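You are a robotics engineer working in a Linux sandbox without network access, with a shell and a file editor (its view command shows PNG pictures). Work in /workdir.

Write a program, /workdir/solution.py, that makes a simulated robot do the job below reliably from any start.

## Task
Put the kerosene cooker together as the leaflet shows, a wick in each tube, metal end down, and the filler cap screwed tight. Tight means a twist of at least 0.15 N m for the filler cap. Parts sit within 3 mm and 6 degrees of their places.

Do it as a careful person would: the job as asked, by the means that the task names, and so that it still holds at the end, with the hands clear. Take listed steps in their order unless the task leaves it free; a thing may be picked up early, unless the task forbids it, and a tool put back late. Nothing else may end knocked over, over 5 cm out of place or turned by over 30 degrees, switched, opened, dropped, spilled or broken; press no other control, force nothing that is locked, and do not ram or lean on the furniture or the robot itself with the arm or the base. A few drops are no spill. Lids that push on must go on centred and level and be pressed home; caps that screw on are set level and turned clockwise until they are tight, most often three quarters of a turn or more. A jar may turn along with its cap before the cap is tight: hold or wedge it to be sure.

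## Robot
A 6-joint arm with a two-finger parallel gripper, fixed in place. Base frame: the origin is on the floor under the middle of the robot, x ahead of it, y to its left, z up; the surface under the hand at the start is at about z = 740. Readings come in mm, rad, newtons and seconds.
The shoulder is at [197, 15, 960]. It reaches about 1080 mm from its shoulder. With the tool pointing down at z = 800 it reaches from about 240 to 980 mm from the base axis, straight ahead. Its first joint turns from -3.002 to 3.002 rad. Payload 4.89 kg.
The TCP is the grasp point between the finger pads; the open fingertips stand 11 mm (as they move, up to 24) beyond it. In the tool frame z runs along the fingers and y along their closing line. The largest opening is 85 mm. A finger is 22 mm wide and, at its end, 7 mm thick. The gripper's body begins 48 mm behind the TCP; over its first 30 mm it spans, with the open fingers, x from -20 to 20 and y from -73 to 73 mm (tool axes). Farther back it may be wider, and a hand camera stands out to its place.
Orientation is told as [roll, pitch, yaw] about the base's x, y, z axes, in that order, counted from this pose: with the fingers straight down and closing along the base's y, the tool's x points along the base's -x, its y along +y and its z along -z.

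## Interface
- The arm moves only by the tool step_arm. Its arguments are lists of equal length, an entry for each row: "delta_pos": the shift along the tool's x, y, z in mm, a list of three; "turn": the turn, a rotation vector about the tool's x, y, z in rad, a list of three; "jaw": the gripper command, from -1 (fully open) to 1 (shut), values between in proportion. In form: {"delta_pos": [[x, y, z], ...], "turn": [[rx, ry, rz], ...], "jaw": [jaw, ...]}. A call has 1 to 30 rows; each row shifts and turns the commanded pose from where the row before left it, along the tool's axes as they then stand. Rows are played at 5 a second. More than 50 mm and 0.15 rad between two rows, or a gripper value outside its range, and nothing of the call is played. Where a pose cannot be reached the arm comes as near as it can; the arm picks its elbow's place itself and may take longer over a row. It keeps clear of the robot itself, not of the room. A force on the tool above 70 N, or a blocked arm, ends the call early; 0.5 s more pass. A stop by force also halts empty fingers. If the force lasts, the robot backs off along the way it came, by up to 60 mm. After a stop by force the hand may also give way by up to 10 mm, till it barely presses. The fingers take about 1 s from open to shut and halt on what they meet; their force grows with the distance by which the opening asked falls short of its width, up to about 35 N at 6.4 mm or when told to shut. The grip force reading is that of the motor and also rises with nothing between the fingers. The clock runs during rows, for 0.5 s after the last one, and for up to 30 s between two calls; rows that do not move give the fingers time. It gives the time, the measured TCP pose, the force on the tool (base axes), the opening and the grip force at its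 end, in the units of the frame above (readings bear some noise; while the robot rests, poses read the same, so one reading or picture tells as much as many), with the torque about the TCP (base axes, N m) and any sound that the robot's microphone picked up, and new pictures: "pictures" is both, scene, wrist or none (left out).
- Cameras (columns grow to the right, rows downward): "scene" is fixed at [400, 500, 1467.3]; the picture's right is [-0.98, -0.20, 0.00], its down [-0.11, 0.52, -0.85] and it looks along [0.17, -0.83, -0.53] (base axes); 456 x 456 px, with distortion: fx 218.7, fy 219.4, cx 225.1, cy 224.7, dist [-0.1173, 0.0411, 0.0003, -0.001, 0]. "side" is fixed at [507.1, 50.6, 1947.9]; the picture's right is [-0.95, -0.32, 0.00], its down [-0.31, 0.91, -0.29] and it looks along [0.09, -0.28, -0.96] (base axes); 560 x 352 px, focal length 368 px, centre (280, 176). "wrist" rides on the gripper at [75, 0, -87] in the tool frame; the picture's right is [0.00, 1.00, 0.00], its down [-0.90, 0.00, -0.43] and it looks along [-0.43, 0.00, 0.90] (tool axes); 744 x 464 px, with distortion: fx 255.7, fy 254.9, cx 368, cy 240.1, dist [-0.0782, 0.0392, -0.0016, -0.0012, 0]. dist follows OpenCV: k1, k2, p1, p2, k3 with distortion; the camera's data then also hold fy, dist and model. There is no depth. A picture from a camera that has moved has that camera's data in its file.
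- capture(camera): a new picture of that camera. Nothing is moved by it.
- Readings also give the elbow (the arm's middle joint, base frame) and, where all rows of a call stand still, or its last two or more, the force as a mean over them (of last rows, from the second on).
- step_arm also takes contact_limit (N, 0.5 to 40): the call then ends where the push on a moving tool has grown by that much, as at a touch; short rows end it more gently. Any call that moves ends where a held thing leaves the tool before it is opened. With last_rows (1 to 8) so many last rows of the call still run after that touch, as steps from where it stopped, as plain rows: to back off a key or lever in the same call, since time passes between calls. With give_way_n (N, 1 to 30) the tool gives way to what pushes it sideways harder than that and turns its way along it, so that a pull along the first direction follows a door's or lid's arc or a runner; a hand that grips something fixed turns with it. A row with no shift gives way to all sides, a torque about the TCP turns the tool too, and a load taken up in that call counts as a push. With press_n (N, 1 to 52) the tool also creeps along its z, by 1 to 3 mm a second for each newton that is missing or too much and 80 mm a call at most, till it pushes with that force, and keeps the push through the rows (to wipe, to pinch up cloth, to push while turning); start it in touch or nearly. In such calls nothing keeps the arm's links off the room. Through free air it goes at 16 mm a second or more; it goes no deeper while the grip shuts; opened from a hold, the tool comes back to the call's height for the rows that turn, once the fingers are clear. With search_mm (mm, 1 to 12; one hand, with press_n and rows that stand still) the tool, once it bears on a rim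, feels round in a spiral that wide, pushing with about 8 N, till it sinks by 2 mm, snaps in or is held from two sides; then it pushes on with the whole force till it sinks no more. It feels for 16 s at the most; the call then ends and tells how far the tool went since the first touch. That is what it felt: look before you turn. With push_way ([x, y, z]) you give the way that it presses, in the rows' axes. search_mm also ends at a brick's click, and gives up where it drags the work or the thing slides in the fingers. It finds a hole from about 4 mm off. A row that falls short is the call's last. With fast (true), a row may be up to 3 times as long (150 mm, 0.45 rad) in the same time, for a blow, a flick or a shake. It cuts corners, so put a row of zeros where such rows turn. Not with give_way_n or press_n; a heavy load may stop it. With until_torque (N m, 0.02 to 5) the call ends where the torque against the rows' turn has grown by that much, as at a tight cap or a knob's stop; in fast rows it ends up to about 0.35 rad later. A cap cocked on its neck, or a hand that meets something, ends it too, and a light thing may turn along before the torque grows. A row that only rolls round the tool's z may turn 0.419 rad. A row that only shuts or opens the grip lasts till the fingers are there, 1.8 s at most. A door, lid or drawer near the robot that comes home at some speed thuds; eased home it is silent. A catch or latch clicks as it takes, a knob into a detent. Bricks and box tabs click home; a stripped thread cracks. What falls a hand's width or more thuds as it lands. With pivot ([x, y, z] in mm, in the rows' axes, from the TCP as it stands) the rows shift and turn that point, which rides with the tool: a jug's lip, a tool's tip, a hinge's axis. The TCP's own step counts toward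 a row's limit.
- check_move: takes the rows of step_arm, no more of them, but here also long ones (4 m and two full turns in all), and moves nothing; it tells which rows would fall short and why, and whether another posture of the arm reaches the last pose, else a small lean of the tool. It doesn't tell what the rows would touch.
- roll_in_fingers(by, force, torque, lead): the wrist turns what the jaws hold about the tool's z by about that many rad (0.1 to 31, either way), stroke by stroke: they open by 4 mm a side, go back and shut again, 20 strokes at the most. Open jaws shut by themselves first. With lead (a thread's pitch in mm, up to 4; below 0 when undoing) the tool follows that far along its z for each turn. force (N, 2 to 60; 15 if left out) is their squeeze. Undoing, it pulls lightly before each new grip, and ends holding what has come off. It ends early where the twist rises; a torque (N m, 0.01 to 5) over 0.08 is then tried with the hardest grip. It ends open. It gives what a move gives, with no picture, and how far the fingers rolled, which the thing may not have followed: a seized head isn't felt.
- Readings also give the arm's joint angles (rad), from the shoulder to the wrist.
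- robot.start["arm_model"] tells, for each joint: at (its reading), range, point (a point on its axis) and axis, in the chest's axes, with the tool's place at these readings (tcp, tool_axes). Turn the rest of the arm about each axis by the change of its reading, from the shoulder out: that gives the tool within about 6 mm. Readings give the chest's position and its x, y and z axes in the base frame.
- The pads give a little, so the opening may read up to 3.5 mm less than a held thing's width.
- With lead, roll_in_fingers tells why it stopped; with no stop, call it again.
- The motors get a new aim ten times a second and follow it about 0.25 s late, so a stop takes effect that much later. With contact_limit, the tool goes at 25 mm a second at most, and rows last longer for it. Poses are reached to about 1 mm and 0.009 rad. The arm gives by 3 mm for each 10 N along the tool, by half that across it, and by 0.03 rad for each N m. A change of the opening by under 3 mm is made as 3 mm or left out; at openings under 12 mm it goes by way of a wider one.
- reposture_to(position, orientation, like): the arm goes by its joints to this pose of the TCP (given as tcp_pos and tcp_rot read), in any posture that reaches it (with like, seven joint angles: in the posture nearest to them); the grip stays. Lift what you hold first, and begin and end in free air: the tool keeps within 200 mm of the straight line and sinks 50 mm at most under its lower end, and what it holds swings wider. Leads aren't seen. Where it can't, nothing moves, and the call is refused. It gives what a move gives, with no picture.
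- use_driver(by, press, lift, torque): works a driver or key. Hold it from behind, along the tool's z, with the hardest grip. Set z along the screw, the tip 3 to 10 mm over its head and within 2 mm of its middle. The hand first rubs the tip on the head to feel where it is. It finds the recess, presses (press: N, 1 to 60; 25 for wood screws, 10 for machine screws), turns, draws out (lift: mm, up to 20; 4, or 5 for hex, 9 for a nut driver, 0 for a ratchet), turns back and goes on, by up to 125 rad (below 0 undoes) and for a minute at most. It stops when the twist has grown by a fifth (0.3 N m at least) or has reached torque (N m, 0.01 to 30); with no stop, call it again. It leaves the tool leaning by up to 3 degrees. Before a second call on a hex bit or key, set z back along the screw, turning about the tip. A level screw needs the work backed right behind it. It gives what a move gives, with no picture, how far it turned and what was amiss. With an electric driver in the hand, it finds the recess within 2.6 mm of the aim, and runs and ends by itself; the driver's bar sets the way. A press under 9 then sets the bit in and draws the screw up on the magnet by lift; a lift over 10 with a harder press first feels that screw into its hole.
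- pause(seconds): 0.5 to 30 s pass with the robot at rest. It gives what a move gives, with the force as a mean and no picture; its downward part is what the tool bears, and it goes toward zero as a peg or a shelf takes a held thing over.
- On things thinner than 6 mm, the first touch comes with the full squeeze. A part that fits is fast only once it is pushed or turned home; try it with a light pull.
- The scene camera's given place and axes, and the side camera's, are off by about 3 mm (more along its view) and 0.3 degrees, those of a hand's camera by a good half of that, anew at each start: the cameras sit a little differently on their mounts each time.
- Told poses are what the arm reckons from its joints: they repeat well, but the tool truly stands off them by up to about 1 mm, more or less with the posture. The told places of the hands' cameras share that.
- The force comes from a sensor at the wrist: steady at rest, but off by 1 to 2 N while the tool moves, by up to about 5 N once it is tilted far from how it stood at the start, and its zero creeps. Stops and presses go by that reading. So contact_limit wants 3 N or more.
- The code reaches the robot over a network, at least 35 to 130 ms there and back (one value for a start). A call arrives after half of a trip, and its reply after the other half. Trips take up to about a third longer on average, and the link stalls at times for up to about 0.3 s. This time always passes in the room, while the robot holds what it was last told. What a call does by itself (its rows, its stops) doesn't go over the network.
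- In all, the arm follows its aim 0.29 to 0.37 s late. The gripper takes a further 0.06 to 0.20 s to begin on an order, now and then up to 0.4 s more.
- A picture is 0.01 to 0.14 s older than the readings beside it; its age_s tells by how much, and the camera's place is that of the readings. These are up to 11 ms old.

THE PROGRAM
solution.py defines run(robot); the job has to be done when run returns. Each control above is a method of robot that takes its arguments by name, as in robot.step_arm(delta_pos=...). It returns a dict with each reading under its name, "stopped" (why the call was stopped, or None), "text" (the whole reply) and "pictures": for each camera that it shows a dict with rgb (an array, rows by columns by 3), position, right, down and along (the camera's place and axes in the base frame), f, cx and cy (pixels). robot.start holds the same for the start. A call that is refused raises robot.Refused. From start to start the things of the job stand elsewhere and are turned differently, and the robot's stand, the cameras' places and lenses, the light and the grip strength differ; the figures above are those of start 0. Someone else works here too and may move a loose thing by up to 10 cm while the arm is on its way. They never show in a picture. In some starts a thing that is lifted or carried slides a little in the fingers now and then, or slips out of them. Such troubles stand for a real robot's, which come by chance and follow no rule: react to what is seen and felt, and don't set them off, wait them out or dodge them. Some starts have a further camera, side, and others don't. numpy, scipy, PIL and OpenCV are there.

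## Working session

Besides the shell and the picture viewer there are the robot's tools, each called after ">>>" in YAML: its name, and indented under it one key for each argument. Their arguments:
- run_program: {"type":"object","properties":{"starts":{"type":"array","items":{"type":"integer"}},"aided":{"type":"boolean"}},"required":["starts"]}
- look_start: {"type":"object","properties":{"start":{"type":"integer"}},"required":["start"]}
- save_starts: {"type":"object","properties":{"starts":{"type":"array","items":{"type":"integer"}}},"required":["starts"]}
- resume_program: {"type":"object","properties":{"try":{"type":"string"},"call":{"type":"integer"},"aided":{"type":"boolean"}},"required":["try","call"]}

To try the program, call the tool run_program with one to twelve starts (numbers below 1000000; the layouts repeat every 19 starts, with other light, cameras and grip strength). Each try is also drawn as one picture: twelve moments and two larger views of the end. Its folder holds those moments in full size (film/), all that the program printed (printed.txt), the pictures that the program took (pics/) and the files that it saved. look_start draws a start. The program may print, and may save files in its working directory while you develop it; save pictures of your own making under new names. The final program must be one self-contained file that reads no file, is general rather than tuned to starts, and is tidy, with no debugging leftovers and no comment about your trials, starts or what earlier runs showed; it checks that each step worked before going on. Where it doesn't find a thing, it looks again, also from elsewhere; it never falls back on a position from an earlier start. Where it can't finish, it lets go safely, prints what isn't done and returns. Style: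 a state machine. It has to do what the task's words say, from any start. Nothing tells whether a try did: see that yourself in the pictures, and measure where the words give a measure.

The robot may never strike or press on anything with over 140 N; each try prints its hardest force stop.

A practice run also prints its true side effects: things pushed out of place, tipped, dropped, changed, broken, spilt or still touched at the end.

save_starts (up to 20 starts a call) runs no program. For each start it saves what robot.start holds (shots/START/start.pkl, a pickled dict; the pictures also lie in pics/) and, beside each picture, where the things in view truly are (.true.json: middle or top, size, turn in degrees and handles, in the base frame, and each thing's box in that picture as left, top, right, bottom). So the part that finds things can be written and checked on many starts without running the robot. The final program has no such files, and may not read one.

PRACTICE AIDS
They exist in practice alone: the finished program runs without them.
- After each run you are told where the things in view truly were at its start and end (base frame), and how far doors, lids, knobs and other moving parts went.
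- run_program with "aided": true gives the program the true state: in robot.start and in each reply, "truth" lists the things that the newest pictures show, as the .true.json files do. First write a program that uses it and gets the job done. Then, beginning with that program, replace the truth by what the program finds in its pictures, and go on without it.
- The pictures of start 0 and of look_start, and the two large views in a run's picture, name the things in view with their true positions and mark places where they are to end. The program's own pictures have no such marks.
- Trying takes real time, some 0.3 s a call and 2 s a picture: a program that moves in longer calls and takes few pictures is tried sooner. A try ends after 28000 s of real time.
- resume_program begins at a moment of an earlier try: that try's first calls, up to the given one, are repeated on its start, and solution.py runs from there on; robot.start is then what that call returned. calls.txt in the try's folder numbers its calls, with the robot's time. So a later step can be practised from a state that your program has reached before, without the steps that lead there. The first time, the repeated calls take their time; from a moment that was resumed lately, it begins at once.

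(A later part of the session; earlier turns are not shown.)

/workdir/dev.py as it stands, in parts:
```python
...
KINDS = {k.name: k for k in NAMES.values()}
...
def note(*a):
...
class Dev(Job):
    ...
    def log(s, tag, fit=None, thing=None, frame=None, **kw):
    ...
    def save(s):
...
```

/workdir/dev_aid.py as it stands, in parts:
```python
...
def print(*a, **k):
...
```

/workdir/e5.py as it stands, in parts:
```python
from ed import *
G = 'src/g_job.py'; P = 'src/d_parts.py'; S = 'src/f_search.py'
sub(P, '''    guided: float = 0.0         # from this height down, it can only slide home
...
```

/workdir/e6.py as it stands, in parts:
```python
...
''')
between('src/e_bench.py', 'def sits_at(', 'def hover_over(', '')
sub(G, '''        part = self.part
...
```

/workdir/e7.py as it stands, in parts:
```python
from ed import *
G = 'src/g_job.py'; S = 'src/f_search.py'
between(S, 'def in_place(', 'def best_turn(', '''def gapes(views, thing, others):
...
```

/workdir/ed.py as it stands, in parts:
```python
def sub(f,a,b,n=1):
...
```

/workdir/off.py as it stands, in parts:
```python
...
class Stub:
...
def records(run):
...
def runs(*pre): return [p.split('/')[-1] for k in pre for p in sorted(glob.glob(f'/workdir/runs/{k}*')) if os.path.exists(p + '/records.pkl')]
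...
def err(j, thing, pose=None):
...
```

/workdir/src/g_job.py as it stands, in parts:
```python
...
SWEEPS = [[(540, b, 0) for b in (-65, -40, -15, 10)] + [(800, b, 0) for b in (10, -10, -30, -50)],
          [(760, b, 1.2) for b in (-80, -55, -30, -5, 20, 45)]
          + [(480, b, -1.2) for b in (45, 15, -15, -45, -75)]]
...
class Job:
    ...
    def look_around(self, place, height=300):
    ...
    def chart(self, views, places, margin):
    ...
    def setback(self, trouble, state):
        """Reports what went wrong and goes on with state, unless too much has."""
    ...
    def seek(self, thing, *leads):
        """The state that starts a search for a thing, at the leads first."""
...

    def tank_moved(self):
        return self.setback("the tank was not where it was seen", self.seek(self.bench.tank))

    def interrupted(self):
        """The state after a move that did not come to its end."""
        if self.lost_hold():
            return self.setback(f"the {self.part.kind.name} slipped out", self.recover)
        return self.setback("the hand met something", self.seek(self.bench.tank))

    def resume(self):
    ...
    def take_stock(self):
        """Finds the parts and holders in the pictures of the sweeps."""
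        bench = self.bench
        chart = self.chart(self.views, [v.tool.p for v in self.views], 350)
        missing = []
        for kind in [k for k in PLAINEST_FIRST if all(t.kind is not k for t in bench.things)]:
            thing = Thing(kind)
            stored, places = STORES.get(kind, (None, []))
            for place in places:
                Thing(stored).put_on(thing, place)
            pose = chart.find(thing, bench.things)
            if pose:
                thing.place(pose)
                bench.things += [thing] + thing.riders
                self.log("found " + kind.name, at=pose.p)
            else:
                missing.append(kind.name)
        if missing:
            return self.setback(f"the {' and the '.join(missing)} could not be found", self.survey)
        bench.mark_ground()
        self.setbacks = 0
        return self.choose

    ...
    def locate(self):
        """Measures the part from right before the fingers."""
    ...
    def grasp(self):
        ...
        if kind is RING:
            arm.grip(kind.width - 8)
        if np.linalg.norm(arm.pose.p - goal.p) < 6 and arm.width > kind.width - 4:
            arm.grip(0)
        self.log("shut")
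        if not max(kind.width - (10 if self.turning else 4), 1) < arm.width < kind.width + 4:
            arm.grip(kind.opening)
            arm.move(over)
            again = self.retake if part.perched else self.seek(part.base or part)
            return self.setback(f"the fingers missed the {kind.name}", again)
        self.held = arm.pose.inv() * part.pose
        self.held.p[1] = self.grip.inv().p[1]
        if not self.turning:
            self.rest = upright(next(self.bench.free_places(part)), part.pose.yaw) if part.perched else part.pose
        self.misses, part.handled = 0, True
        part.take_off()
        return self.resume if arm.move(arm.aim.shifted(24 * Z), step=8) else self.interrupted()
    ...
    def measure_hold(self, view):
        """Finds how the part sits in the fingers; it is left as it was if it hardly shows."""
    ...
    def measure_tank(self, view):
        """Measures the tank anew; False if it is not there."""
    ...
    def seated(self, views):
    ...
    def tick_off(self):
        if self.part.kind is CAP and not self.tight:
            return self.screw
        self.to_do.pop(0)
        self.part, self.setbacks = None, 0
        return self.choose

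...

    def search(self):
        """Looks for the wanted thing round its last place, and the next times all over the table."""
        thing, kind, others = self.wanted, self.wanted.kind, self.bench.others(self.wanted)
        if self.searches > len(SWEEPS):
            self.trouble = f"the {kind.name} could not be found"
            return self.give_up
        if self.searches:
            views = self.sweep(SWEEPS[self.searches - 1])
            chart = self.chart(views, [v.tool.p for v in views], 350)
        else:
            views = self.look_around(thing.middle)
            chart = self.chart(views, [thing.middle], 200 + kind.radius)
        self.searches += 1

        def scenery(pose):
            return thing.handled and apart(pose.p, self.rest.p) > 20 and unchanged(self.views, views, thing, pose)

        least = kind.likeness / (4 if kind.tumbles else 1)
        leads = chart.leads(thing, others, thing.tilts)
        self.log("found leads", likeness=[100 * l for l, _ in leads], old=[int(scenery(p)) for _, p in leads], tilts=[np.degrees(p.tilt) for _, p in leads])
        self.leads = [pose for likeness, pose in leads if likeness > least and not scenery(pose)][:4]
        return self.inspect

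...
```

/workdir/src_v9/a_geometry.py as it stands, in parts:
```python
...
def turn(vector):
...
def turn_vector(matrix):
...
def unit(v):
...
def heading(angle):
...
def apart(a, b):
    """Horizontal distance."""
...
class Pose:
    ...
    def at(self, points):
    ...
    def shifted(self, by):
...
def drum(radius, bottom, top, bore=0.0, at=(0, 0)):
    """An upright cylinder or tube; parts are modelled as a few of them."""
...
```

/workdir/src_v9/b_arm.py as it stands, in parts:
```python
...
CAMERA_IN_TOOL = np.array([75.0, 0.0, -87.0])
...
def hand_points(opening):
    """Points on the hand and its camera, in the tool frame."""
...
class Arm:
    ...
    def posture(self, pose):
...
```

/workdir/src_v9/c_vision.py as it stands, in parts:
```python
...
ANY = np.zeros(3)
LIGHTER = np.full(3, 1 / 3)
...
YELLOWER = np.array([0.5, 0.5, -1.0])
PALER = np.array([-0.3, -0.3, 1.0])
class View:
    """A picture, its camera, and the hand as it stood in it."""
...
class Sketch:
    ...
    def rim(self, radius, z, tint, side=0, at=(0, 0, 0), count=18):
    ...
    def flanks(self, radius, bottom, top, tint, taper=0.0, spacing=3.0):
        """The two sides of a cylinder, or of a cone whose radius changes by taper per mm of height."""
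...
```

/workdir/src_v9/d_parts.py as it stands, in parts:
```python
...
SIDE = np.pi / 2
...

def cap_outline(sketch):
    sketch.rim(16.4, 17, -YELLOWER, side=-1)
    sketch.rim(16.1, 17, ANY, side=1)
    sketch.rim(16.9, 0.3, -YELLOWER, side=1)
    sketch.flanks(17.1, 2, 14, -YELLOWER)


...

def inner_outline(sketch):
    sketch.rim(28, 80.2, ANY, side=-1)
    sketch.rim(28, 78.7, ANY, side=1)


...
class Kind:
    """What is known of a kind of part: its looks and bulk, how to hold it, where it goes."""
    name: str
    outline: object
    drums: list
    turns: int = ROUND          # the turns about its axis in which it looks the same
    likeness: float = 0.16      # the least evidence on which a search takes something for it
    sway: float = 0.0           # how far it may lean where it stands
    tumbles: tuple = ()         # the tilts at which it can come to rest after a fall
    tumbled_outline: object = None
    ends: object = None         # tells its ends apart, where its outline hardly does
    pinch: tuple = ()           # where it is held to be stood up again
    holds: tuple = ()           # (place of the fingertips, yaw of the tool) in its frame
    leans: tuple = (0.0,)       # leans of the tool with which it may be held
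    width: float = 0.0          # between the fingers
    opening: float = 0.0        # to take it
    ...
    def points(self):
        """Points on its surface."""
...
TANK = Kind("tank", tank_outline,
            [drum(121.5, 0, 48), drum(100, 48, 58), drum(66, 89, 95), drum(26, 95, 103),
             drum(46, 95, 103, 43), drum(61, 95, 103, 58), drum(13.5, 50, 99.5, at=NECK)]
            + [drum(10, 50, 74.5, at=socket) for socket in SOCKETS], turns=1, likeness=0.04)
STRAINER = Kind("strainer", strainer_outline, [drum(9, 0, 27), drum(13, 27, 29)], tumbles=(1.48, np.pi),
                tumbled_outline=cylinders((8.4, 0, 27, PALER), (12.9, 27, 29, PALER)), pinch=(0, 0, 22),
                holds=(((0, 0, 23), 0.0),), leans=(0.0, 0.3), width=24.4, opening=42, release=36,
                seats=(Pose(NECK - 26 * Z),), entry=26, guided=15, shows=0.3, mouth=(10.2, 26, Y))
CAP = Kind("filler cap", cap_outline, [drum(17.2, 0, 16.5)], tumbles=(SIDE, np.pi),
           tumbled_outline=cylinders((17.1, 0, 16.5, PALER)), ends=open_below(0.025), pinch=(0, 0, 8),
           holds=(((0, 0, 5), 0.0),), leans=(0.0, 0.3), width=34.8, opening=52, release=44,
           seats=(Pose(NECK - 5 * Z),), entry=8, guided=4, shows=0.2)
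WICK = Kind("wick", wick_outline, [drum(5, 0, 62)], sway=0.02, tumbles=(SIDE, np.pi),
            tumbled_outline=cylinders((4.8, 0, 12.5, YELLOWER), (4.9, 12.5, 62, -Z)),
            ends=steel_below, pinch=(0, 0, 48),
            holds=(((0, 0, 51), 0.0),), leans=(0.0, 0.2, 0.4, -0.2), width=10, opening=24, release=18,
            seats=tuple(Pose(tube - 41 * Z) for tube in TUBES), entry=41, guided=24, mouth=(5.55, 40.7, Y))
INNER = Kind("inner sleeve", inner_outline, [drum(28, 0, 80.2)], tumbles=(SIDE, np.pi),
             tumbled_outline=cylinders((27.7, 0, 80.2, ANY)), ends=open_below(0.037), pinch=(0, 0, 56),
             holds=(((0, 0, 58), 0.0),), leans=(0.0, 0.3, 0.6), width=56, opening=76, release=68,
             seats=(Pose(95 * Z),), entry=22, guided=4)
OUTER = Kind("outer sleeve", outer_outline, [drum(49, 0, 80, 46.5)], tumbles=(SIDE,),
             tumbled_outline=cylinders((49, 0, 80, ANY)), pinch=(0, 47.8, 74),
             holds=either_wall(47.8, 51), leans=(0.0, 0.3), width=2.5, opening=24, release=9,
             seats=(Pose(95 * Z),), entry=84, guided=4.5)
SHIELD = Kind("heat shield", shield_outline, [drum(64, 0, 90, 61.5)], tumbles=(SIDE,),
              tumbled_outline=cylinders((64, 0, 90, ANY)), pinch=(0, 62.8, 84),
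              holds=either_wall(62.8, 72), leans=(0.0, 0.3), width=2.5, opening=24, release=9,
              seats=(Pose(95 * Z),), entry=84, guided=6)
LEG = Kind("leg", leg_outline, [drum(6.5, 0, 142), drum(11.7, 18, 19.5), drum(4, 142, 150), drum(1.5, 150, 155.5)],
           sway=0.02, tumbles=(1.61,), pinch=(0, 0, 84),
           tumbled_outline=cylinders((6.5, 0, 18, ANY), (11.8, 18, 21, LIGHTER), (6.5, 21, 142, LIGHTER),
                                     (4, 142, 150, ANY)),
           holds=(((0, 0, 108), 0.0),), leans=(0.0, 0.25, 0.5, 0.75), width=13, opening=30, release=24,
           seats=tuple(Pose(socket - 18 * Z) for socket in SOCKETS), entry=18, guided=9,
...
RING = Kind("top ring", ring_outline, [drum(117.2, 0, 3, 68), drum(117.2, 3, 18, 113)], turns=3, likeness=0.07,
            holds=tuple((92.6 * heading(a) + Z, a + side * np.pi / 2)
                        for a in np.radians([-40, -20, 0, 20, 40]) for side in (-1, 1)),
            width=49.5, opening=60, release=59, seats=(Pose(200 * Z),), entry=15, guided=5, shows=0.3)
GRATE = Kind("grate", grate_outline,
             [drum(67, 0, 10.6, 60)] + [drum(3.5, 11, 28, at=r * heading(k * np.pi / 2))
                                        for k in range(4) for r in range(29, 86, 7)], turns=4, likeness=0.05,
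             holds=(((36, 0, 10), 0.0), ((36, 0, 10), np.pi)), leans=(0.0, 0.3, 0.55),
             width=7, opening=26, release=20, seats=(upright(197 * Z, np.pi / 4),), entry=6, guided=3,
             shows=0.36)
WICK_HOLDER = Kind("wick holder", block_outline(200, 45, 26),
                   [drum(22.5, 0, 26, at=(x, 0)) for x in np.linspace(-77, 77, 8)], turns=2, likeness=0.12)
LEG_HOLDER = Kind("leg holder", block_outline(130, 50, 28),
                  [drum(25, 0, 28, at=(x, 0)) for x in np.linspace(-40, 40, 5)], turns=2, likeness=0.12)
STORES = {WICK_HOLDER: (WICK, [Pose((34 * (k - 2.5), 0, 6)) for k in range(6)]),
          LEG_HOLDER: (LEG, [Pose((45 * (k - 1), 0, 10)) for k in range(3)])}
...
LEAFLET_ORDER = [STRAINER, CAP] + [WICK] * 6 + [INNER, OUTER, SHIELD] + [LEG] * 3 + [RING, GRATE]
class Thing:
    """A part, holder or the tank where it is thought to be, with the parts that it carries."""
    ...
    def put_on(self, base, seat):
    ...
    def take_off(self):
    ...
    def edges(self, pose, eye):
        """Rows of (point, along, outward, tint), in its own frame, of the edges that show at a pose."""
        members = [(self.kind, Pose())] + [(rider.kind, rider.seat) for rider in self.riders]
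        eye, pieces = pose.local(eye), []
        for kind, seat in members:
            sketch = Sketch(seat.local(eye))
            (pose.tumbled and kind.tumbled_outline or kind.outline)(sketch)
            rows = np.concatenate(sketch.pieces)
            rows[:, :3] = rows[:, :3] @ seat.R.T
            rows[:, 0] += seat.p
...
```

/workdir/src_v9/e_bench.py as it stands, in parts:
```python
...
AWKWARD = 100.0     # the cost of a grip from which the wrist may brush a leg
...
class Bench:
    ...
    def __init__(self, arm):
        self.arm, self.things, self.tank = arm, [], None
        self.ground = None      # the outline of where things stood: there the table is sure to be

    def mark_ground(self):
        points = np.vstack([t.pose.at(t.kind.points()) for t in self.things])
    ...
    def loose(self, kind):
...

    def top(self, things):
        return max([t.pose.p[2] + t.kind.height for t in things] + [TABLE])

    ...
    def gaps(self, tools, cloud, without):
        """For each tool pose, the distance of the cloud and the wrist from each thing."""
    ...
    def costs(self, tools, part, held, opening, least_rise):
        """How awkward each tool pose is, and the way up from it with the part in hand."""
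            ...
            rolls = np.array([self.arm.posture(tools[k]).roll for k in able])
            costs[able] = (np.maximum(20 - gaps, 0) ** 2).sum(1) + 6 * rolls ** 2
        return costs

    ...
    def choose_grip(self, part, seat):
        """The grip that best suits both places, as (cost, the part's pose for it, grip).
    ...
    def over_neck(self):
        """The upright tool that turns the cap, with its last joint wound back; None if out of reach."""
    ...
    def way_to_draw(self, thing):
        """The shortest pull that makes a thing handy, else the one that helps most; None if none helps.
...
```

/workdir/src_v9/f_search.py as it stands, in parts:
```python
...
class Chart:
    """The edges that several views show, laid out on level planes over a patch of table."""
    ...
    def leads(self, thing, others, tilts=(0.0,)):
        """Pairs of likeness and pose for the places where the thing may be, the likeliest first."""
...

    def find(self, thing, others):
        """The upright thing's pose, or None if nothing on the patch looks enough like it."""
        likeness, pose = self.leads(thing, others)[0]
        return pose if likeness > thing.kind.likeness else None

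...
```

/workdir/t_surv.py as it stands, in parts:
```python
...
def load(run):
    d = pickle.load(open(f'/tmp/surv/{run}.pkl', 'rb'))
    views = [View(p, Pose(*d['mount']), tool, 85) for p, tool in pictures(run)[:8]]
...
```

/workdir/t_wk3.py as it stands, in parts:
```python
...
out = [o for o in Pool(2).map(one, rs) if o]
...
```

```bash
cd /workdir; cat > t_cap2.py <<'EOF'
from t_surv import *
def V(t):
    def outline(s):
        s.rim(16.4, 17, t, side=-1); s.rim(16.1, 17, ANY, side=1); s.rim(16.9, 0.3, t, side=1); s.flanks(17.1, 2, 14, t)
    return outline
VAR = dict(now=V(-YELLOWER), paler=V(PALER), p2=V(np.array([-.4, -.4, 1.3])), p3=V(np.array([-.2, -.2, 1.])), any=V(ANY))
def surv(run):
    views, things, d = load(run); cap = next(t for t in things if t.kind is CAP)
    others = [t for t in things if t.kind not in (CAP, STRAINER)]
    ch = Chart(views, np.min([v.tool.p for v in views], 0) - 350, np.max([v.tool.p for v in views], 0) + 350); out = []
    for o in VAR.values():
        CAP.outline = o; L = ch.leads(Thing(CAP), others)
        out.append([max([l for l, p in L if apart(p.p, cap.pose.p) < 8] + [0]), max([l for l, p in L if apart(p.p, cap.pose.p) > 8] + [0])])
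    return out
def close(r):
    j, v = at(r); out = []
    for o in VAR.values():
        CAP.outline = o; j, v = at(r)
        if r['by'] == 'locate': j.look = lambda: v; j.locate()
        elif r['by'] == 'check': j.measure_tank(v); j.seated([v])
        else: j.measure_hold(v)
        f = next(k['fit'] for a, k in j.logged if k.get('thing') is j.part); e = err(j, j.part, f.pose)
        out.append([f.quality, np.hypot(*e[:2]) if e is not None else np.nan])
    return r['by'], out
R = [f[10:-4] for f in sorted(glob.glob('/tmp/surv/*.pkl'))]
A = np.array(Pool(2).map(surv, R, 1))
for i, n in enumerate(VAR): print(f'{n:6s} true low', np.sort(A[:, i, 0])[:5].round(2).tolist(), 'med %.2f' % np.median(A[:, i, 0]), 'false high', np.sort(A[:, i, 1])[-4:].round(2).tolist(), 'min ratio %.1f' % (A[:, i, 0] / np.maximum(A[:, i, 1], 1e-3)).min())
rs = [r for run in runs('014', '015', '021', '027', '028', '033') for r in records(run) if 'file' in r and r['by'] in ('locate', 'check', 'aim') and r['state']['part'] is not None and r['state']['things'][r['state']['part']][0] == 'filler cap' and not r['state'].get('turning')]
O = Pool(2).map(close, rs)
for by in ('locate', 'aim', 'check'):
    A = np.array([o for b, o in O if b == by]); print(by, len(A))
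    for i, n in enumerate(VAR): print(f'  {n:6s} q low', np.sort(A[:, i, 0])[:7].round(2).tolist(), 'med %.2f' % np.median(A[:, i, 0]), 'err med %.2f p90 %.2f' % tuple(np.nanpercentile(A[:, i, 1], [50, 90])))
EOF
time timeout 570 python3 t_cap2.py
```

```text
now    true low [0.11, 0.14, 0.14, 0.15, 0.19] med 0.33 false high [0.09, 0.1, 0.14, 0.15] min ratio 1.9
paler  true low [0.31, 0.32, 0.36, 0.4, 0.41] med 0.45 false high [0.13, 0.13, 0.13, 0.14] min ratio 3.3
p2     true low [0.33, 0.34, 0.41, 0.43, 0.43] med 0.49 false high [0.14, 0.14, 0.15, 0.15] min ratio 3.1
p3     true low [0.33, 0.34, 0.34, 0.34, 0.38] med 0.43 false high [0.13, 0.14, 0.14, 0.15] min ratio 2.7
any    true low [0.4, 0.4, 0.43, 0.43, 0.43] med 0.52 false high [0.15, 0.15, 0.16, 0.16] min ratio 3.1
locate 47
  now    q low [0.0, 0.0, 0.4, 0.45, 0.46, 0.46, 0.46] med 0.59 err med 1.55 p90 2.02
  paler  q low [0.0, 0.0, 0.45, 0.49, 0.53, 0.65, 0.65] med 0.79 err med 1.61 p90 1.98
  p2     q low [0.0, 0.0, 0.51, 0.58, 0.6, 0.65, 0.66] med 0.82 err med 1.63 p90 1.98
  p3     q low [0.0, 0.0, 0.39, 0.45, 0.49, 0.62, 0.64] med 0.79 err med 1.65 p90 1.97
  any    q low [0.0, 0.0, 0.38, 0.4, 0.42, 0.57, 0.57] med 0.77 err med 1.64 p90 2.43
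aim 114
  now    q low [0.3, 0.3, 0.3, 0.31, 0.31, 0.31, 0.32] med 0.59 err med 1.42 p90 2.30
  paler  q low [0.21, 0.25, 0.26, 0.26, 0.26, 0.26, 0.27] med 0.37 err med 1.32 p90 2.19
  p2     q low [0.25, 0.28, 0.29, 0.3, 0.31, 0.32, 0.32] med 0.45 err med 1.35 p90 2.21
  p3     q low [0.19, 0.19, 0.19, 0.19, 0.22, 0.22, 0.22] med 0.38 err med 1.47 p90 2.18
  any    q low [0.49, 0.52, 0.53, 0.53, 0.53, 0.54, 0.54] med 0.70 err med 1.50 p90 2.28
check 82
  now    q low [0.19, 0.2, 0.21, 0.23, 0.24, 0.24, 0.25] med 0.35 err med 1.38 p90 2.11
  paler  q low [0.06, 0.07, 0.08, 0.11, 0.11, 0.11, 0.11] med 0.21 err med 1.41 p90 2.18
  p2     q low [0.07, 0.08, 0.08, 0.12, 0.13, 0.13, 0.14] med 0.23 err med 1.42 p90 2.20
  p3     q low [0.06, 0.07, 0.08, 0.09, 0.1, 0.1, 0.1] med 0.20 err med 1.33 p90 2.21
  any    q low [0.35, 0.38, 0.44, 0.44, 0.45, 0.47, 0.47] med 0.60 err med 1.32 p90 2.10
real	2m30.623s
user	4m51.203s
sys	0m4.493s
```

```bash
cd /workdir && cat ed.py && cat t_plan.py | head -40 && python3 - <<'EOF'
from ed import *
f = 'src/d_parts.py'
sub(f, '''def cap_outline(sketch):
    sketch.rim(16.4, 17, -YELLOWER, side=-1)
    sketch.rim(16.1, 17, ANY, side=1)
    sketch.rim(16.9, 0.3, -YELLOWER, side=1)
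    sketch.flanks(17.1, 2, 14, -YELLOWER)
''', '''def cap_outline(tint):
    def outline(sketch):
        sketch.rim(16.4, 17, tint, side=-1)
        sketch.rim(16.1, 17, ANY, side=1)
        sketch.rim(16.9, 0.3, tint, side=1)
        sketch.flanks(17.1, 2, 14, tint)
    return outline
''')
sub(f, '''def inner_outline(sketch):''', '''def handled_wick_outline(sketch):
    """Between the fingers its top lies in shadow, and its metal end may glint."""
    sketch.rim(4.9, 62, ANY, count=44)
    sketch.rim(4.9, 12.5, -LIGHTER, side=1, count=26)
    sketch.rim(4.7, 0.3, ANY, side=1)
    sketch.flanks(4.8, 14, 60, ANY, spacing=5)


def inner_outline(sketch):''')
sub(f, '''    sway: float = 0.0 ''', '''    handled_outline: object = None      # suits it better once it has been taken up
    sway: float = 0.0 ''')
sub(f, '''CAP = Kind("filler cap", cap_outline, [drum(17.2, 0, 16.5)], tumbles=(SIDE, np.pi),
''', '''CAP = Kind("filler cap", cap_outline(PALER), [drum(17.2, 0, 16.5)], likeness=0.2,
           handled_outline=cap_outline(ANY), tumbles=(SIDE, np.pi),
''')
sub(f, '''WICK = Kind("wick", wick_outline, [drum(5, 0, 62)], sway=0.02, tumbles=(SIDE, np.pi),
''', '''WICK = Kind("wick", wick_outline, [drum(5, 0, 62)],
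            handled_outline=handled_wick_outline, sway=0.02, tumbles=(SIDE, np.pi),
''')
sub(f, '''            (pose.tumbled and kind.tumbled_outline or kind.outline)(sketch)
''', '''            special = kind.tumbled_outline if pose.tumbled else self.handled and kind.handled_outline
            (special or kind.outline)(sketch)
''')
sub(f, "turns=2, likeness=0.12)\nSTORES", "turns=2, likeness=0.1)\nSTORES")
EOF
./build.sh dev.py; cat > t_chk2.py <<'EOF'
# check of seated wicks and caps with the plain and the handled outline; also on an empty seat
from off import *
from multiprocessing import Pool
def one(r):
    out = []
    for handled in (False, True):
        j, v = at(r); j.measure_tank(v); j.part.handled = handled
        ok = j.seated([v]); q = j.logged[-1][1]['fit'].quality; ghost = (np.nan, np.nan)
        if j.part.kind is WICK:
            taken = [t.seat.p for t in j.bench.tank.riders]
            free = [s for s in WICK.seats if all(apart(s.p, p) > 10 for p in taken)]
            if free:
                s = min(free, key=lambda s: apart(s.p, j.part.seat.p)); j.part = Thing(WICK); j.part.handled = handled
                j.part.put_on(j.bench.tank, s); j.bench.things.append(j.part)
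                ghost = j.seated([v]), j.logged[-1][1]['fit'].quality
        out.append([ok, q, *ghost])
    return r['state']['to_do'][0], out
rs = [r for run in runs('021', '027', '028', '033') for r in records(run) if 'file' in r and r['by'] == 'check' and r['state']['to_do'][0] in ('wick', 'filler cap')]
O = Pool(2).map(one, rs)
for kind in ('wick', 'filler cap'):
    A = np.array([o for k, o in O if k == kind], float); print(kind, len(A))
    for i in (0, 1): print('  ok', A[:, i, 0].sum(), 'q low', np.sort(A[:, i, 1])[:6].round(2).tolist(), 'med %.2f' % np.median(A[:, i, 1]), '| empty seat ok', np.nansum(A[:, i, 2]), 'q high', np.sort(np.nan_to_num(A[:, i, 3]))[-5:].round(2).tolist())
EOF
python3 t_chk2.py
```

```text
def sub(f,a,b,n=1):
    f='/workdir/'+f; s=open(f).read(); assert s.count(a)>=1,(f,a)
    if n==1: assert s.count(a)==1,(f,a,s.count(a))
    open(f,'w').write(s.replace(a,b))
def between(f,a,b,new):
    f='/workdir/'+f; s=open(f).read(); i=s.index(a); k=s.index(b,i+1) if b else len(s)
    open(f,'w').write(s[:i]+new+s[k:])
from off import *
import time
LAY = pickle.load(open('/workdir/layouts.pkl', 'rb'))
def bench_of(s, shift=(0, 0)):
    j = Dev(Stub()); b = j.bench
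    for t in LAY[s]:
        if t['name'] in NAMES:
            k = NAMES[t['name']]
            th = Thing(k, upright([*t['centre'][:2], t['foot_top_z'][0]], np.radians(t['yaw'] - (0 if k is WICK_HOLDER else 90)))); b.things.append(th)
            if k is TANK: b.tank = th; th.place(th.pose.shifted([*shift, 0]))
    b.mark_ground(); return j
def build_to(j, kind):
    b = j.bench
    for k in LEAFLET_ORDER:
        if k is kind: break
        L = b.loose(k)
        if not L: continue
        n = sum(r.kind is k for r in b.tank.riders)
        L[0].take_off(); L[0].put_on(b.tank, k.seats[n])
if __name__ == '__main__':
  for s in range(19):
    line = f'{s:2d}'
    for kind in (RING, GRATE):
        j = bench_of(s); b = j.bench; build_to(j, kind)
        if not b.loose(kind): line += f' | {kind.name} ?'; continue
        part = b.loose(kind)[0]
        cost, pose, grip = b.choose_grip(part, kind.seats[0])
        line += f' | {kind.name} dist {apart(part.pose.p, j.arm.hub):.0f} cost {cost:.0f}'
        if pose is not None:
            tool = pose * grip; w = np.array(j.arm.posture(tool)[2])
            line += ' wrist %.0f' % min((from_drums(t.pose.local(w), t.kind.drums).min() for t in b.others(part)))
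    print(line, '| tank', apart(b.tank.pose.p, j.arm.hub).round())
wick 151
  ok 151.0 q low [0.64, 0.66, 0.68, 0.7, 0.71, 0.71] med 0.93 | empty seat ok 0.0 q high [0.35, 0.35, 0.35, 0.39, 0.4]
  ok 151.0 q low [0.65, 0.65, 0.66, 0.72, 0.74, 0.74] med 0.92 | empty seat ok 0.0 q high [0.34, 0.35, 0.36, 0.37, 0.4]
filler cap 52
  ok 27.0 q low [0.06, 0.07, 0.08, 0.11, 0.12, 0.12] med 0.20 | empty seat ok 0.0 q high [0.0, 0.0, 0.0, 0.0, 0.0]
  ok 52.0 q low [0.35, 0.38, 0.43, 0.47, 0.48, 0.48] med 0.59 | empty seat ok 0.0 q high [0.0, 0.0, 0.0, 0.0, 0.0]
```

```bash
cd /workdir && cat > t_nb.py <<'EOF'
# a loose thing is moved 50-100 mm to near another one: does the planner still find clear grips?
from t_surv import *
def job_of(run):
    j = Dev(Stub()); j.log = lambda *a, **k: None; b = j.bench
    for n, p in pickle.load(open(f'/tmp/surv/{run}.pkl', 'rb'))['things']:
        if n in ('wick', 'leg'): continue
        t = Thing(KINDS[n]); stored, places = STORES.get(t.kind, (None, []))
        for place in places: Thing(stored).put_on(t, place)
        t.place(Pose(*p)); b.things += [t] + t.riders
        if n == 'tank': b.tank = t
    b.mark_ground(); return j
def foot(t): return t.pose.at(t.kind.points())[:, :2]
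def gap(a, b): return min(np.min(np.linalg.norm(foot(a) - b.pose.at([*at, 0])[:2], axis=1)) - r for at, r, *_ in b.kind.drums)
def scene(run, seed, margin=10):
    rng = np.random.default_rng(seed); j = job_of(run); b = j.bench; S = [t for t in b.things if not t.base]; tries = 0
    while True:
        t = S[rng.integers(len(S))]; start = t.pose
        t.place(start.shifted(rng.uniform(50, 100) * heading(rng.uniform(0, 6.283))))
        G = {o: min(gap(t, o), gap(o, t)) for o in S if o is not t}; o = min(G, key=G.get)
        if G[o] > margin and cv2.pointPolygonTest(b.ground, tuple(t.pose.p[:2]), True) > -20:
            tries += 1
            if G[o] < 45: return j, t, o, G[o], tries
        t.place(start)
def one(a):
    j, t, o, g, tries = scene(*a); b = j.bench; out = []
    for kind in LEAFLET_ORDER:
        part = min(b.loose(kind), key=lambda t: apart(t.pose.p, j.arm.hub)); seat = kind.seats[sum(r.kind is kind for r in b.tank.riders)]
        root = part.base or part
        if root in (t, o) and (b.tank in (t, o) or any(x.base is None or x.riders for x in (t, o) if x is not root)):
            cost, pose, grip = b.choose_grip(part, seat)
            if np.isfinite(cost):
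                tool = pose * grip; gaps = b.gaps([tool.shifted(z * Z) for z in (0, 15, 30, 60)], hand_points(kind.opening), part).min(0)[1:]
                gaps[[x is part.base for x in b.others(part)]] = 99
                out.append((round(gaps.min(), 1), kind.name, b.others(part)[gaps.argmin()].kind.name))
            else: out.append((-99, kind.name, 'unreachable'))
        part.take_off(); part.put_on(b.tank, seat)
    return a, t.kind.name, o.kind.name, round(g), tries, min(out) if out else (99,)
if __name__ == '__main__':
    R = [f[10:-4] for f in sorted(glob.glob('/tmp/surv/*.pkl'))][:19]
    O = Pool(2).map(one, [(r, 100 * k + i) for i, r in enumerate(R) for k in range(int(sys.argv[1]))], 1)
    print(len(O), 'close cases of', sum(o[4] for o in O), 'moves')
    for o in sorted(O, key=lambda o: o[5])[:22]: print(o)
EOF
time timeout 560 python3 t_nb.py 8
```

```text
152 close cases of 362 moves
(('029_start206', 306), 'top ring', 'leg holder', 39, 5, (-99, 'top ring', 'unreachable'))
(('029_start206', 506), 'top ring', 'leg holder', 10, 8, (-99, 'top ring', 'unreachable'))
(('031_start217', 17), 'leg holder', 'top ring', 14, 2, (-99, 'top ring', 'unreachable'))
(('031_start217', 717), 'tank', 'top ring', 28, 1, (-99, 'top ring', 'unreachable'))
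(('030_start211', 111), 'top ring', 'tank', 26, 2, (np.float64(5.6), 'top ring', 'leg'))
(('031_start217', 117), 'top ring', 'tank', 40, 1, (np.float64(6.6), 'top ring', 'leg'))
(('030_start210', 410), 'heat shield', 'strainer', 24, 1, (np.float64(10.6), 'strainer', 'heat shield'))
(('029_start203', 303), 'wick holder', 'tank', 10, 2, (np.float64(10.6), 'wick', 'tank'))
(('029_start201', 501), 'filler cap', 'outer sleeve', 14, 1, (np.float64(10.9), 'filler cap', 'outer sleeve'))
(('030_start208', 8), 'leg holder', 'wick holder', 14, 1, (np.float64(11.1), 'wick', 'leg'))
(('031_start217', 417), 'tank', 'strainer', 16, 3, (np.float64(12.0), 'strainer', 'wick'))
(('029_start203', 403), 'leg holder', 'wick holder', 22, 3, (np.float64(12.4), 'wick', 'leg'))
(('030_start209', 109), 'strainer', 'tank', 16, 6, (np.float64(12.5), 'strainer', 'tank'))
(('029_start203', 503), 'leg holder', 'wick holder', 24, 6, (np.float64(13.3), 'wick', 'leg'))
(('031_start216', 116), 'wick holder', 'tank', 10, 1, (np.float64(13.3), 'wick', 'tank'))
(('029_start202', 2), 'filler cap', 'outer sleeve', 18, 1, (np.float64(14.0), 'filler cap', 'outer sleeve'))
(('030_start215', 315), 'outer sleeve', 'filler cap', 20, 6, (np.float64(14.0), 'filler cap', 'outer sleeve'))
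(('031_start218', 318), 'strainer', 'outer sleeve', 11, 2, (np.float64(14.2), 'strainer', 'outer sleeve'))
(('031_start216', 416), 'inner sleeve', 'filler cap', 26, 2, (np.float64(14.3), 'filler cap', 'inner sleeve'))
(('029_start201', 101), 'filler cap', 'outer sleeve', 38, 1, (np.float64(14.4), 'filler cap', 'outer sleeve'))
(('029_start205', 505), 'filler cap', 'tank', 12, 1, (np.float64(14.5), 'filler cap', 'tank'))
(('029_start203', 203), 'strainer', 'tank', 18, 3, (np.float64(14.8), 'strainer', 'tank'))
real	3m27.034s
user	6m26.026s
sys	0m20.422s
```

```bash
cd /workdir && python3 - <<'EOF'
from ed import *
g, e, f = 'src/g_job.py', 'src/e_bench.py', 'src/f_search.py'
sub(g, '''        return self.setback("the hand met something", self.seek(self.bench.tank))
''', '''        return self.setback("the hand met something", self.seek_round_hand(self.bench.tank))
''')
sub(g, '''    def tank_moved(self):''', '''    def seek_round_hand(self, thing):
        """The state that starts such a search after a look at what may be in the hand's way."""
        self.seek(thing)
        return self.review

    def tank_moved(self):''')
sub(g, "again = self.retake if part.perched else self.seek(part.base or part)", "again = self.retake if part.perched else self.seek_round_hand(part.base or part)")
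sub(g, '''    def search(self):
''', '''    def review(self):
        """Finds anew the things round the hand that no longer stand where they were seen."""
        bench, spot = self.bench, self.arm.pose
        bench.blocked.append(spot)
        views = self.look_around(spot.p)
        for thing in bench.standing():
            if thing is not self.wanted and apart(thing.pose.p, spot.p) < 240 + thing.kind.radius:
                pose = self.chart(views, [thing.middle], 130 + thing.kind.radius).find(thing, bench.others(thing))
                self.log("found again " + thing.kind.name, by=pose.p - thing.pose.p if pose else "nothing")
                if pose and apart(pose.p, thing.pose.p) > 6:
                    thing.place(pose)
        return self.inspect

    def search(self):
''')
sub(g, "least = kind.likeness / (4 if kind.tumbles else 1)", "least = kind.likeness / (4 if kind.tumbles or self.searches > len(SWEEPS) else 1)")
sub(g, '''        self.part, self.setbacks = None, 0
''', '''        self.part, self.setbacks, self.bench.blocked = None, 0, []
''')
sub(g, '''        """Finds the parts and holders in the pictures of the sweeps."""''', '''        """Finds the parts and holders in the pictures of the sweeps; after the last, a faint likeness will do."""''')
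sub(g, "pose = chart.find(thing, bench.things)", "pose = chart.find(thing, bench.things, share=0.3 if self.sweeps == len(SWEEPS) else 1.0)")
sub(f, '''    def find(self, thing, others):
        """The upright thing's pose, or None if nothing on the patch looks enough like it."""
        likeness, pose = self.leads(thing, others)[0]
        return pose if likeness > thing.kind.likeness else None''', '''    def find(self, thing, others, share=1.0):
        """The upright thing's pose, or None if nothing on the patch has that share of its likeness."""
        likeness, pose = self.leads(thing, others)[0]
        return pose if likeness > share * thing.kind.likeness else None''')
sub(e, '''there the table is sure to be
''', '''there the table is sure to be
        self.blocked = []       # tool poses from which the work on the present part came to nothing
''')
sub(e, '''    def top(self, things):''', '''    def standing(self):
        """The things that stand upright on the table itself."""
        return [t for t in self.things if not (t.base or t.perched or t.pose.tumbled)]

    def tried(self, tool):
        """Whether the hand was blocked at about this place, turned about this way."""
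        return any(apart(tool.p, pose.p) < 80 and np.linalg.norm(turn_vector(pose.R.T @ tool.R)) < 0.6
                   for pose in self.blocked)

    def top(self, things):''')
sub(e, '''            costs[able] = (np.maximum(20 - gaps, 0) ** 2).sum(1) + 6 * rolls ** 2
''', '''            tried = np.array([self.tried(tools[k]) for k in able])
            costs[able] = (np.maximum(20 - gaps, 0) ** 2).sum(1) + 6 * rolls ** 2 + AWKWARD * tried
''')
EOF
./build.sh dev.py
cat > t_rev.py <<'EOF'
# review on the look-around pictures of 032_start229 (shield was moved), and on recorded searches where nothing else moved
from t_nb import *
import json
def pic(f):
    p = json.load(open(f[:-3] + 'json')); p['rgb'] = cv2.imread(f)[..., ::-1].copy()
    down, along, right = (np.array(p[k], float) for k in ('down', 'along', 'right'))
    x, z = unit(-0.9 * down - 0.43 * along), unit(-0.43 * down + 0.9 * along)
    R = turn(turn_vector(np.array([x, right, z]).T)); return p, Pose(np.array(p['position']) - R @ CAMERA_IN_TOOL, R)
j = job_of('032_start229'); mount = Pose(*pickle.load(open('/tmp/surv/032_start229.pkl', 'rb'))['mount'])
j.log = lambda tag, **k: print('  ', tag, k)
j.look_around = lambda *a: [View(p, mount, t, 42) for p, t in (pic(f'/workdir/runs/032_start229/pics/{n}_wrist.png') for n in ('050', '052', '055'))]
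j.part = j.wanted = j.bench.loose(STRAINER)[0]; j.arm.pose = pic('/workdir/runs/032_start229/pics/039_wrist.png')[1]
j.review(); cost, pose, grip = j.bench.choose_grip(j.part, STRAINER.seats[0]); tool = pose * grip
print('shield', j.bench.loose(SHIELD)[0].pose.p, 'cost', cost, 'roll', j.arm.posture(tool).roll, 'gap', np.sort(j.bench.gaps([tool], hand_points(42), j.part)[0])[:3])
def one(a):
    run, k = a; R = records(run); out = []
    j, _ = at(R[k + 2]); views = [at(r)[1] for r in R[k:k + 3]]
    j.look_around = lambda *a: views; j.wanted = j.part; j.arm.pose = views[1].tool
    before = {t: t.pose for t in j.bench.standing()}; j.spy.truth = sum((r['truth'] for r in R[k:k + 3]), [])
    j.review()
    for t, p in before.items():
        if t.pose is not p:
            e = err(j, t); out.append((run, R[k]['n'], t.kind.name, (t.pose.p - p.p).round()[:2].tolist(), None if e is None else e.round()[:2].tolist()))
    return len(j.logged), out
A = []
for run in runs('021', '022', '026', '027', '028'):
    R = records(run); k = 13
    while k < len(R) - 3:
        if all(r['by'] == 'look_from' and 'file' in r and r['tool'][0][2] > 1030 for r in R[k:k + 3]) and max(apart(R[k]['tool'][0], r['tool'][0]) for r in R[k:k + 3]) < 120 and len(R[k]['state']['things']) > 15: A.append((run, k)); k += 3
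        else: k += 1
O = Pool(2).map(one, A[::max(1, len(A) // 60)], 1)
print(len(O), 'reviews', sum(n for n, _ in O), 'things looked at; moved (shift, error left):')
for n, out in O:
    for o in out: print(o)
EOF
time timeout 570 python3 t_rev.py
```

```text
   found again heat shield {'by': array([-43. ,  34.3,   0. ])}
   found again outer sleeve {'by': array([-0.3, -0.8,  0. ])}
   found again inner sleeve {'by': array([-0.6, -0.2,  0. ])}
   found again filler cap {'by': array([-0.3, -1.1,  0. ])}
shield [ 268.8 -520.   740. ] cost 402.90340882301405 roll -0.3690201084522119 gap [11.  12.9 33.4]
68 reviews 253 things looked at; moved (shift, error left):
('028_start162', 308, 'grate', [2.0, 12.0], [-2.0, 3.0])
('028_start165', 39, 'tank', [-71.0, -44.0], [1.0, 0.0])
real	4m5.528s
user	7m41.887s
sys	0m0.915s
```

```bash
cd /workdir && cat > t_nb2.py <<'EOF'
# the ring, tank or a holder is moved 50-100 mm: can the ring (and the rest) still be had, after drawing in?
from t_nb import *
def scene2(run, seed):
    rng = np.random.default_rng(seed); j = job_of(run); b = j.bench; S = [t for t in b.things if not t.base]
    while True:
        t = [x for x in S if x.kind is (RING, TANK, RING, LEG_HOLDER, TANK, WICK_HOLDER)[seed // 100 % 6]][0]; start = t.pose
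        t.place(start.shifted(rng.uniform(50, 90) * heading(rng.uniform(0, 6.283))))
        if min(min(gap(t, o), gap(o, t)) for o in S if o is not t) > 10: return j, t, t.pose.p - start.p
        t.place(start)
def one(a):
    j, t, d = scene2(*a) if a[1] >= 0 else (*scene(a[0], -a[1])[:2], np.zeros(3)); b = j.bench; notes = []
    for kind in LEAFLET_ORDER:
        part = min(b.loose(kind), key=lambda t: apart(t.pose.p, j.arm.hub)); taken = [r.seat.p for r in b.tank.riders if r.kind is kind]
        seat = max([s for s in kind.seats if all(apart(s.p, p) > 10 for p in taken)], key=lambda s: apart(b.tank.pose.at(s.p), j.arm.hub))
        if kind is RING or (kind is LEG and not taken):
            for _ in range(4):
                ring = b.loose(RING)[0]; w = b.way_to_draw(ring)
                if not w: break
                ring.place(ring.pose.shifted(0.9 * w[0]))
        if kind in (CAP, LEG, RING, GRATE) or (kind is WICK and not taken):
            for _ in range(4):
                cost, pose, grip = b.choose_grip(part, seat)
                if np.isfinite(cost) and not (kind is CAP and not b.over_neck()): break
                x = b.tank if pose else part; w = b.way_to_draw(x)
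                if not w: return a, t.kind.name, d.round()[:2].tolist(), 'FAIL', kind.name, x.kind.name, round(apart(x.pose.p, j.arm.hub))
                x.place(x.pose.shifted(0.9 * w[0]))
            if kind is RING:
                g = b.gaps([pose * grip], hand_points(60), part)[0][1:].min()
                if g < 2: return a, t.kind.name, d.round()[:2].tolist(), 'TOUCH', kind.name, round(g)
        part.take_off(); part.put_on(b.tank, seat)
R = [f[10:-4] for f in sorted(glob.glob('/tmp/surv/*.pkl'))][:19]
A = [('029_start206', -306), ('029_start206', -506), ('031_start217', -17), ('031_start217', -717)] + [(r, 100 * k + i) for i, r in enumerate(R) for k in range(int(sys.argv[1]))]
n = 0
for o in Pool(2).imap(one, A):
    n += 1
    if o: print(o, flush=True)
print(n)
EOF
time timeout 575 python3 t_nb2.py 6
```

```text
(('029_start206', -506), 'top ring', [0.0, 0.0], 'FAIL', 'top ring', 'top ring', 1030)
(('031_start217', -17), 'leg holder', [0.0, 0.0], 'FAIL', 'top ring', 'top ring', 1018)
(('031_start217', 117), 'tank', [46.0, 71.0], 'TOUCH', 'top ring', 1)
118
real	8m4.026s
user	14m31.705s
sys	0m49.866s
```

```bash
cd /workdir && cat build.sh && cp dev.py dev_rev.py && cat >> dev_rev.py <<'EOF'


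class Rev(Dev):
    """Test hook: a stale neighbour in the map, one forced miss and one forced bump."""
    stale = missed = bumped = False
    def choose(s):
        if not s.stale:
            s.stale = True; part = s.bench.loose(STRAINER)[0]
            t = min((t for t in s.bench.standing() if t.kind in (INNER, OUTER, SHIELD)), key=lambda t: apart(t.pose.p, part.pose.p) - t.kind.radius)
            t.place(t.pose.shifted(70 * unit(t.pose.p - part.pose.p))); note('   stale', t.kind.name)
        return Dev.choose(s)
    def review(s):
        s.missed = True; return Dev.review(s)
    def grasp(s):
        if not s.missed: return s.setback('forced miss', s.seek_round_hand(s.part))
        return Dev.grasp(s)
    def aim(s):
        if s.part.kind is INNER and not s.bumped:
            s.bumped = True; return s.interrupted()
        return Dev.aim(s)
def run(robot):
    j = Rev(robot)
    try: j.run()
    finally: j.save()
EOF
./build.sh dev_rev.py
```

```text
#!/bin/bash
cd /workdir; cat src/[a-z]_*.py "$@" > solution.py; python3 -c "import solution"
```

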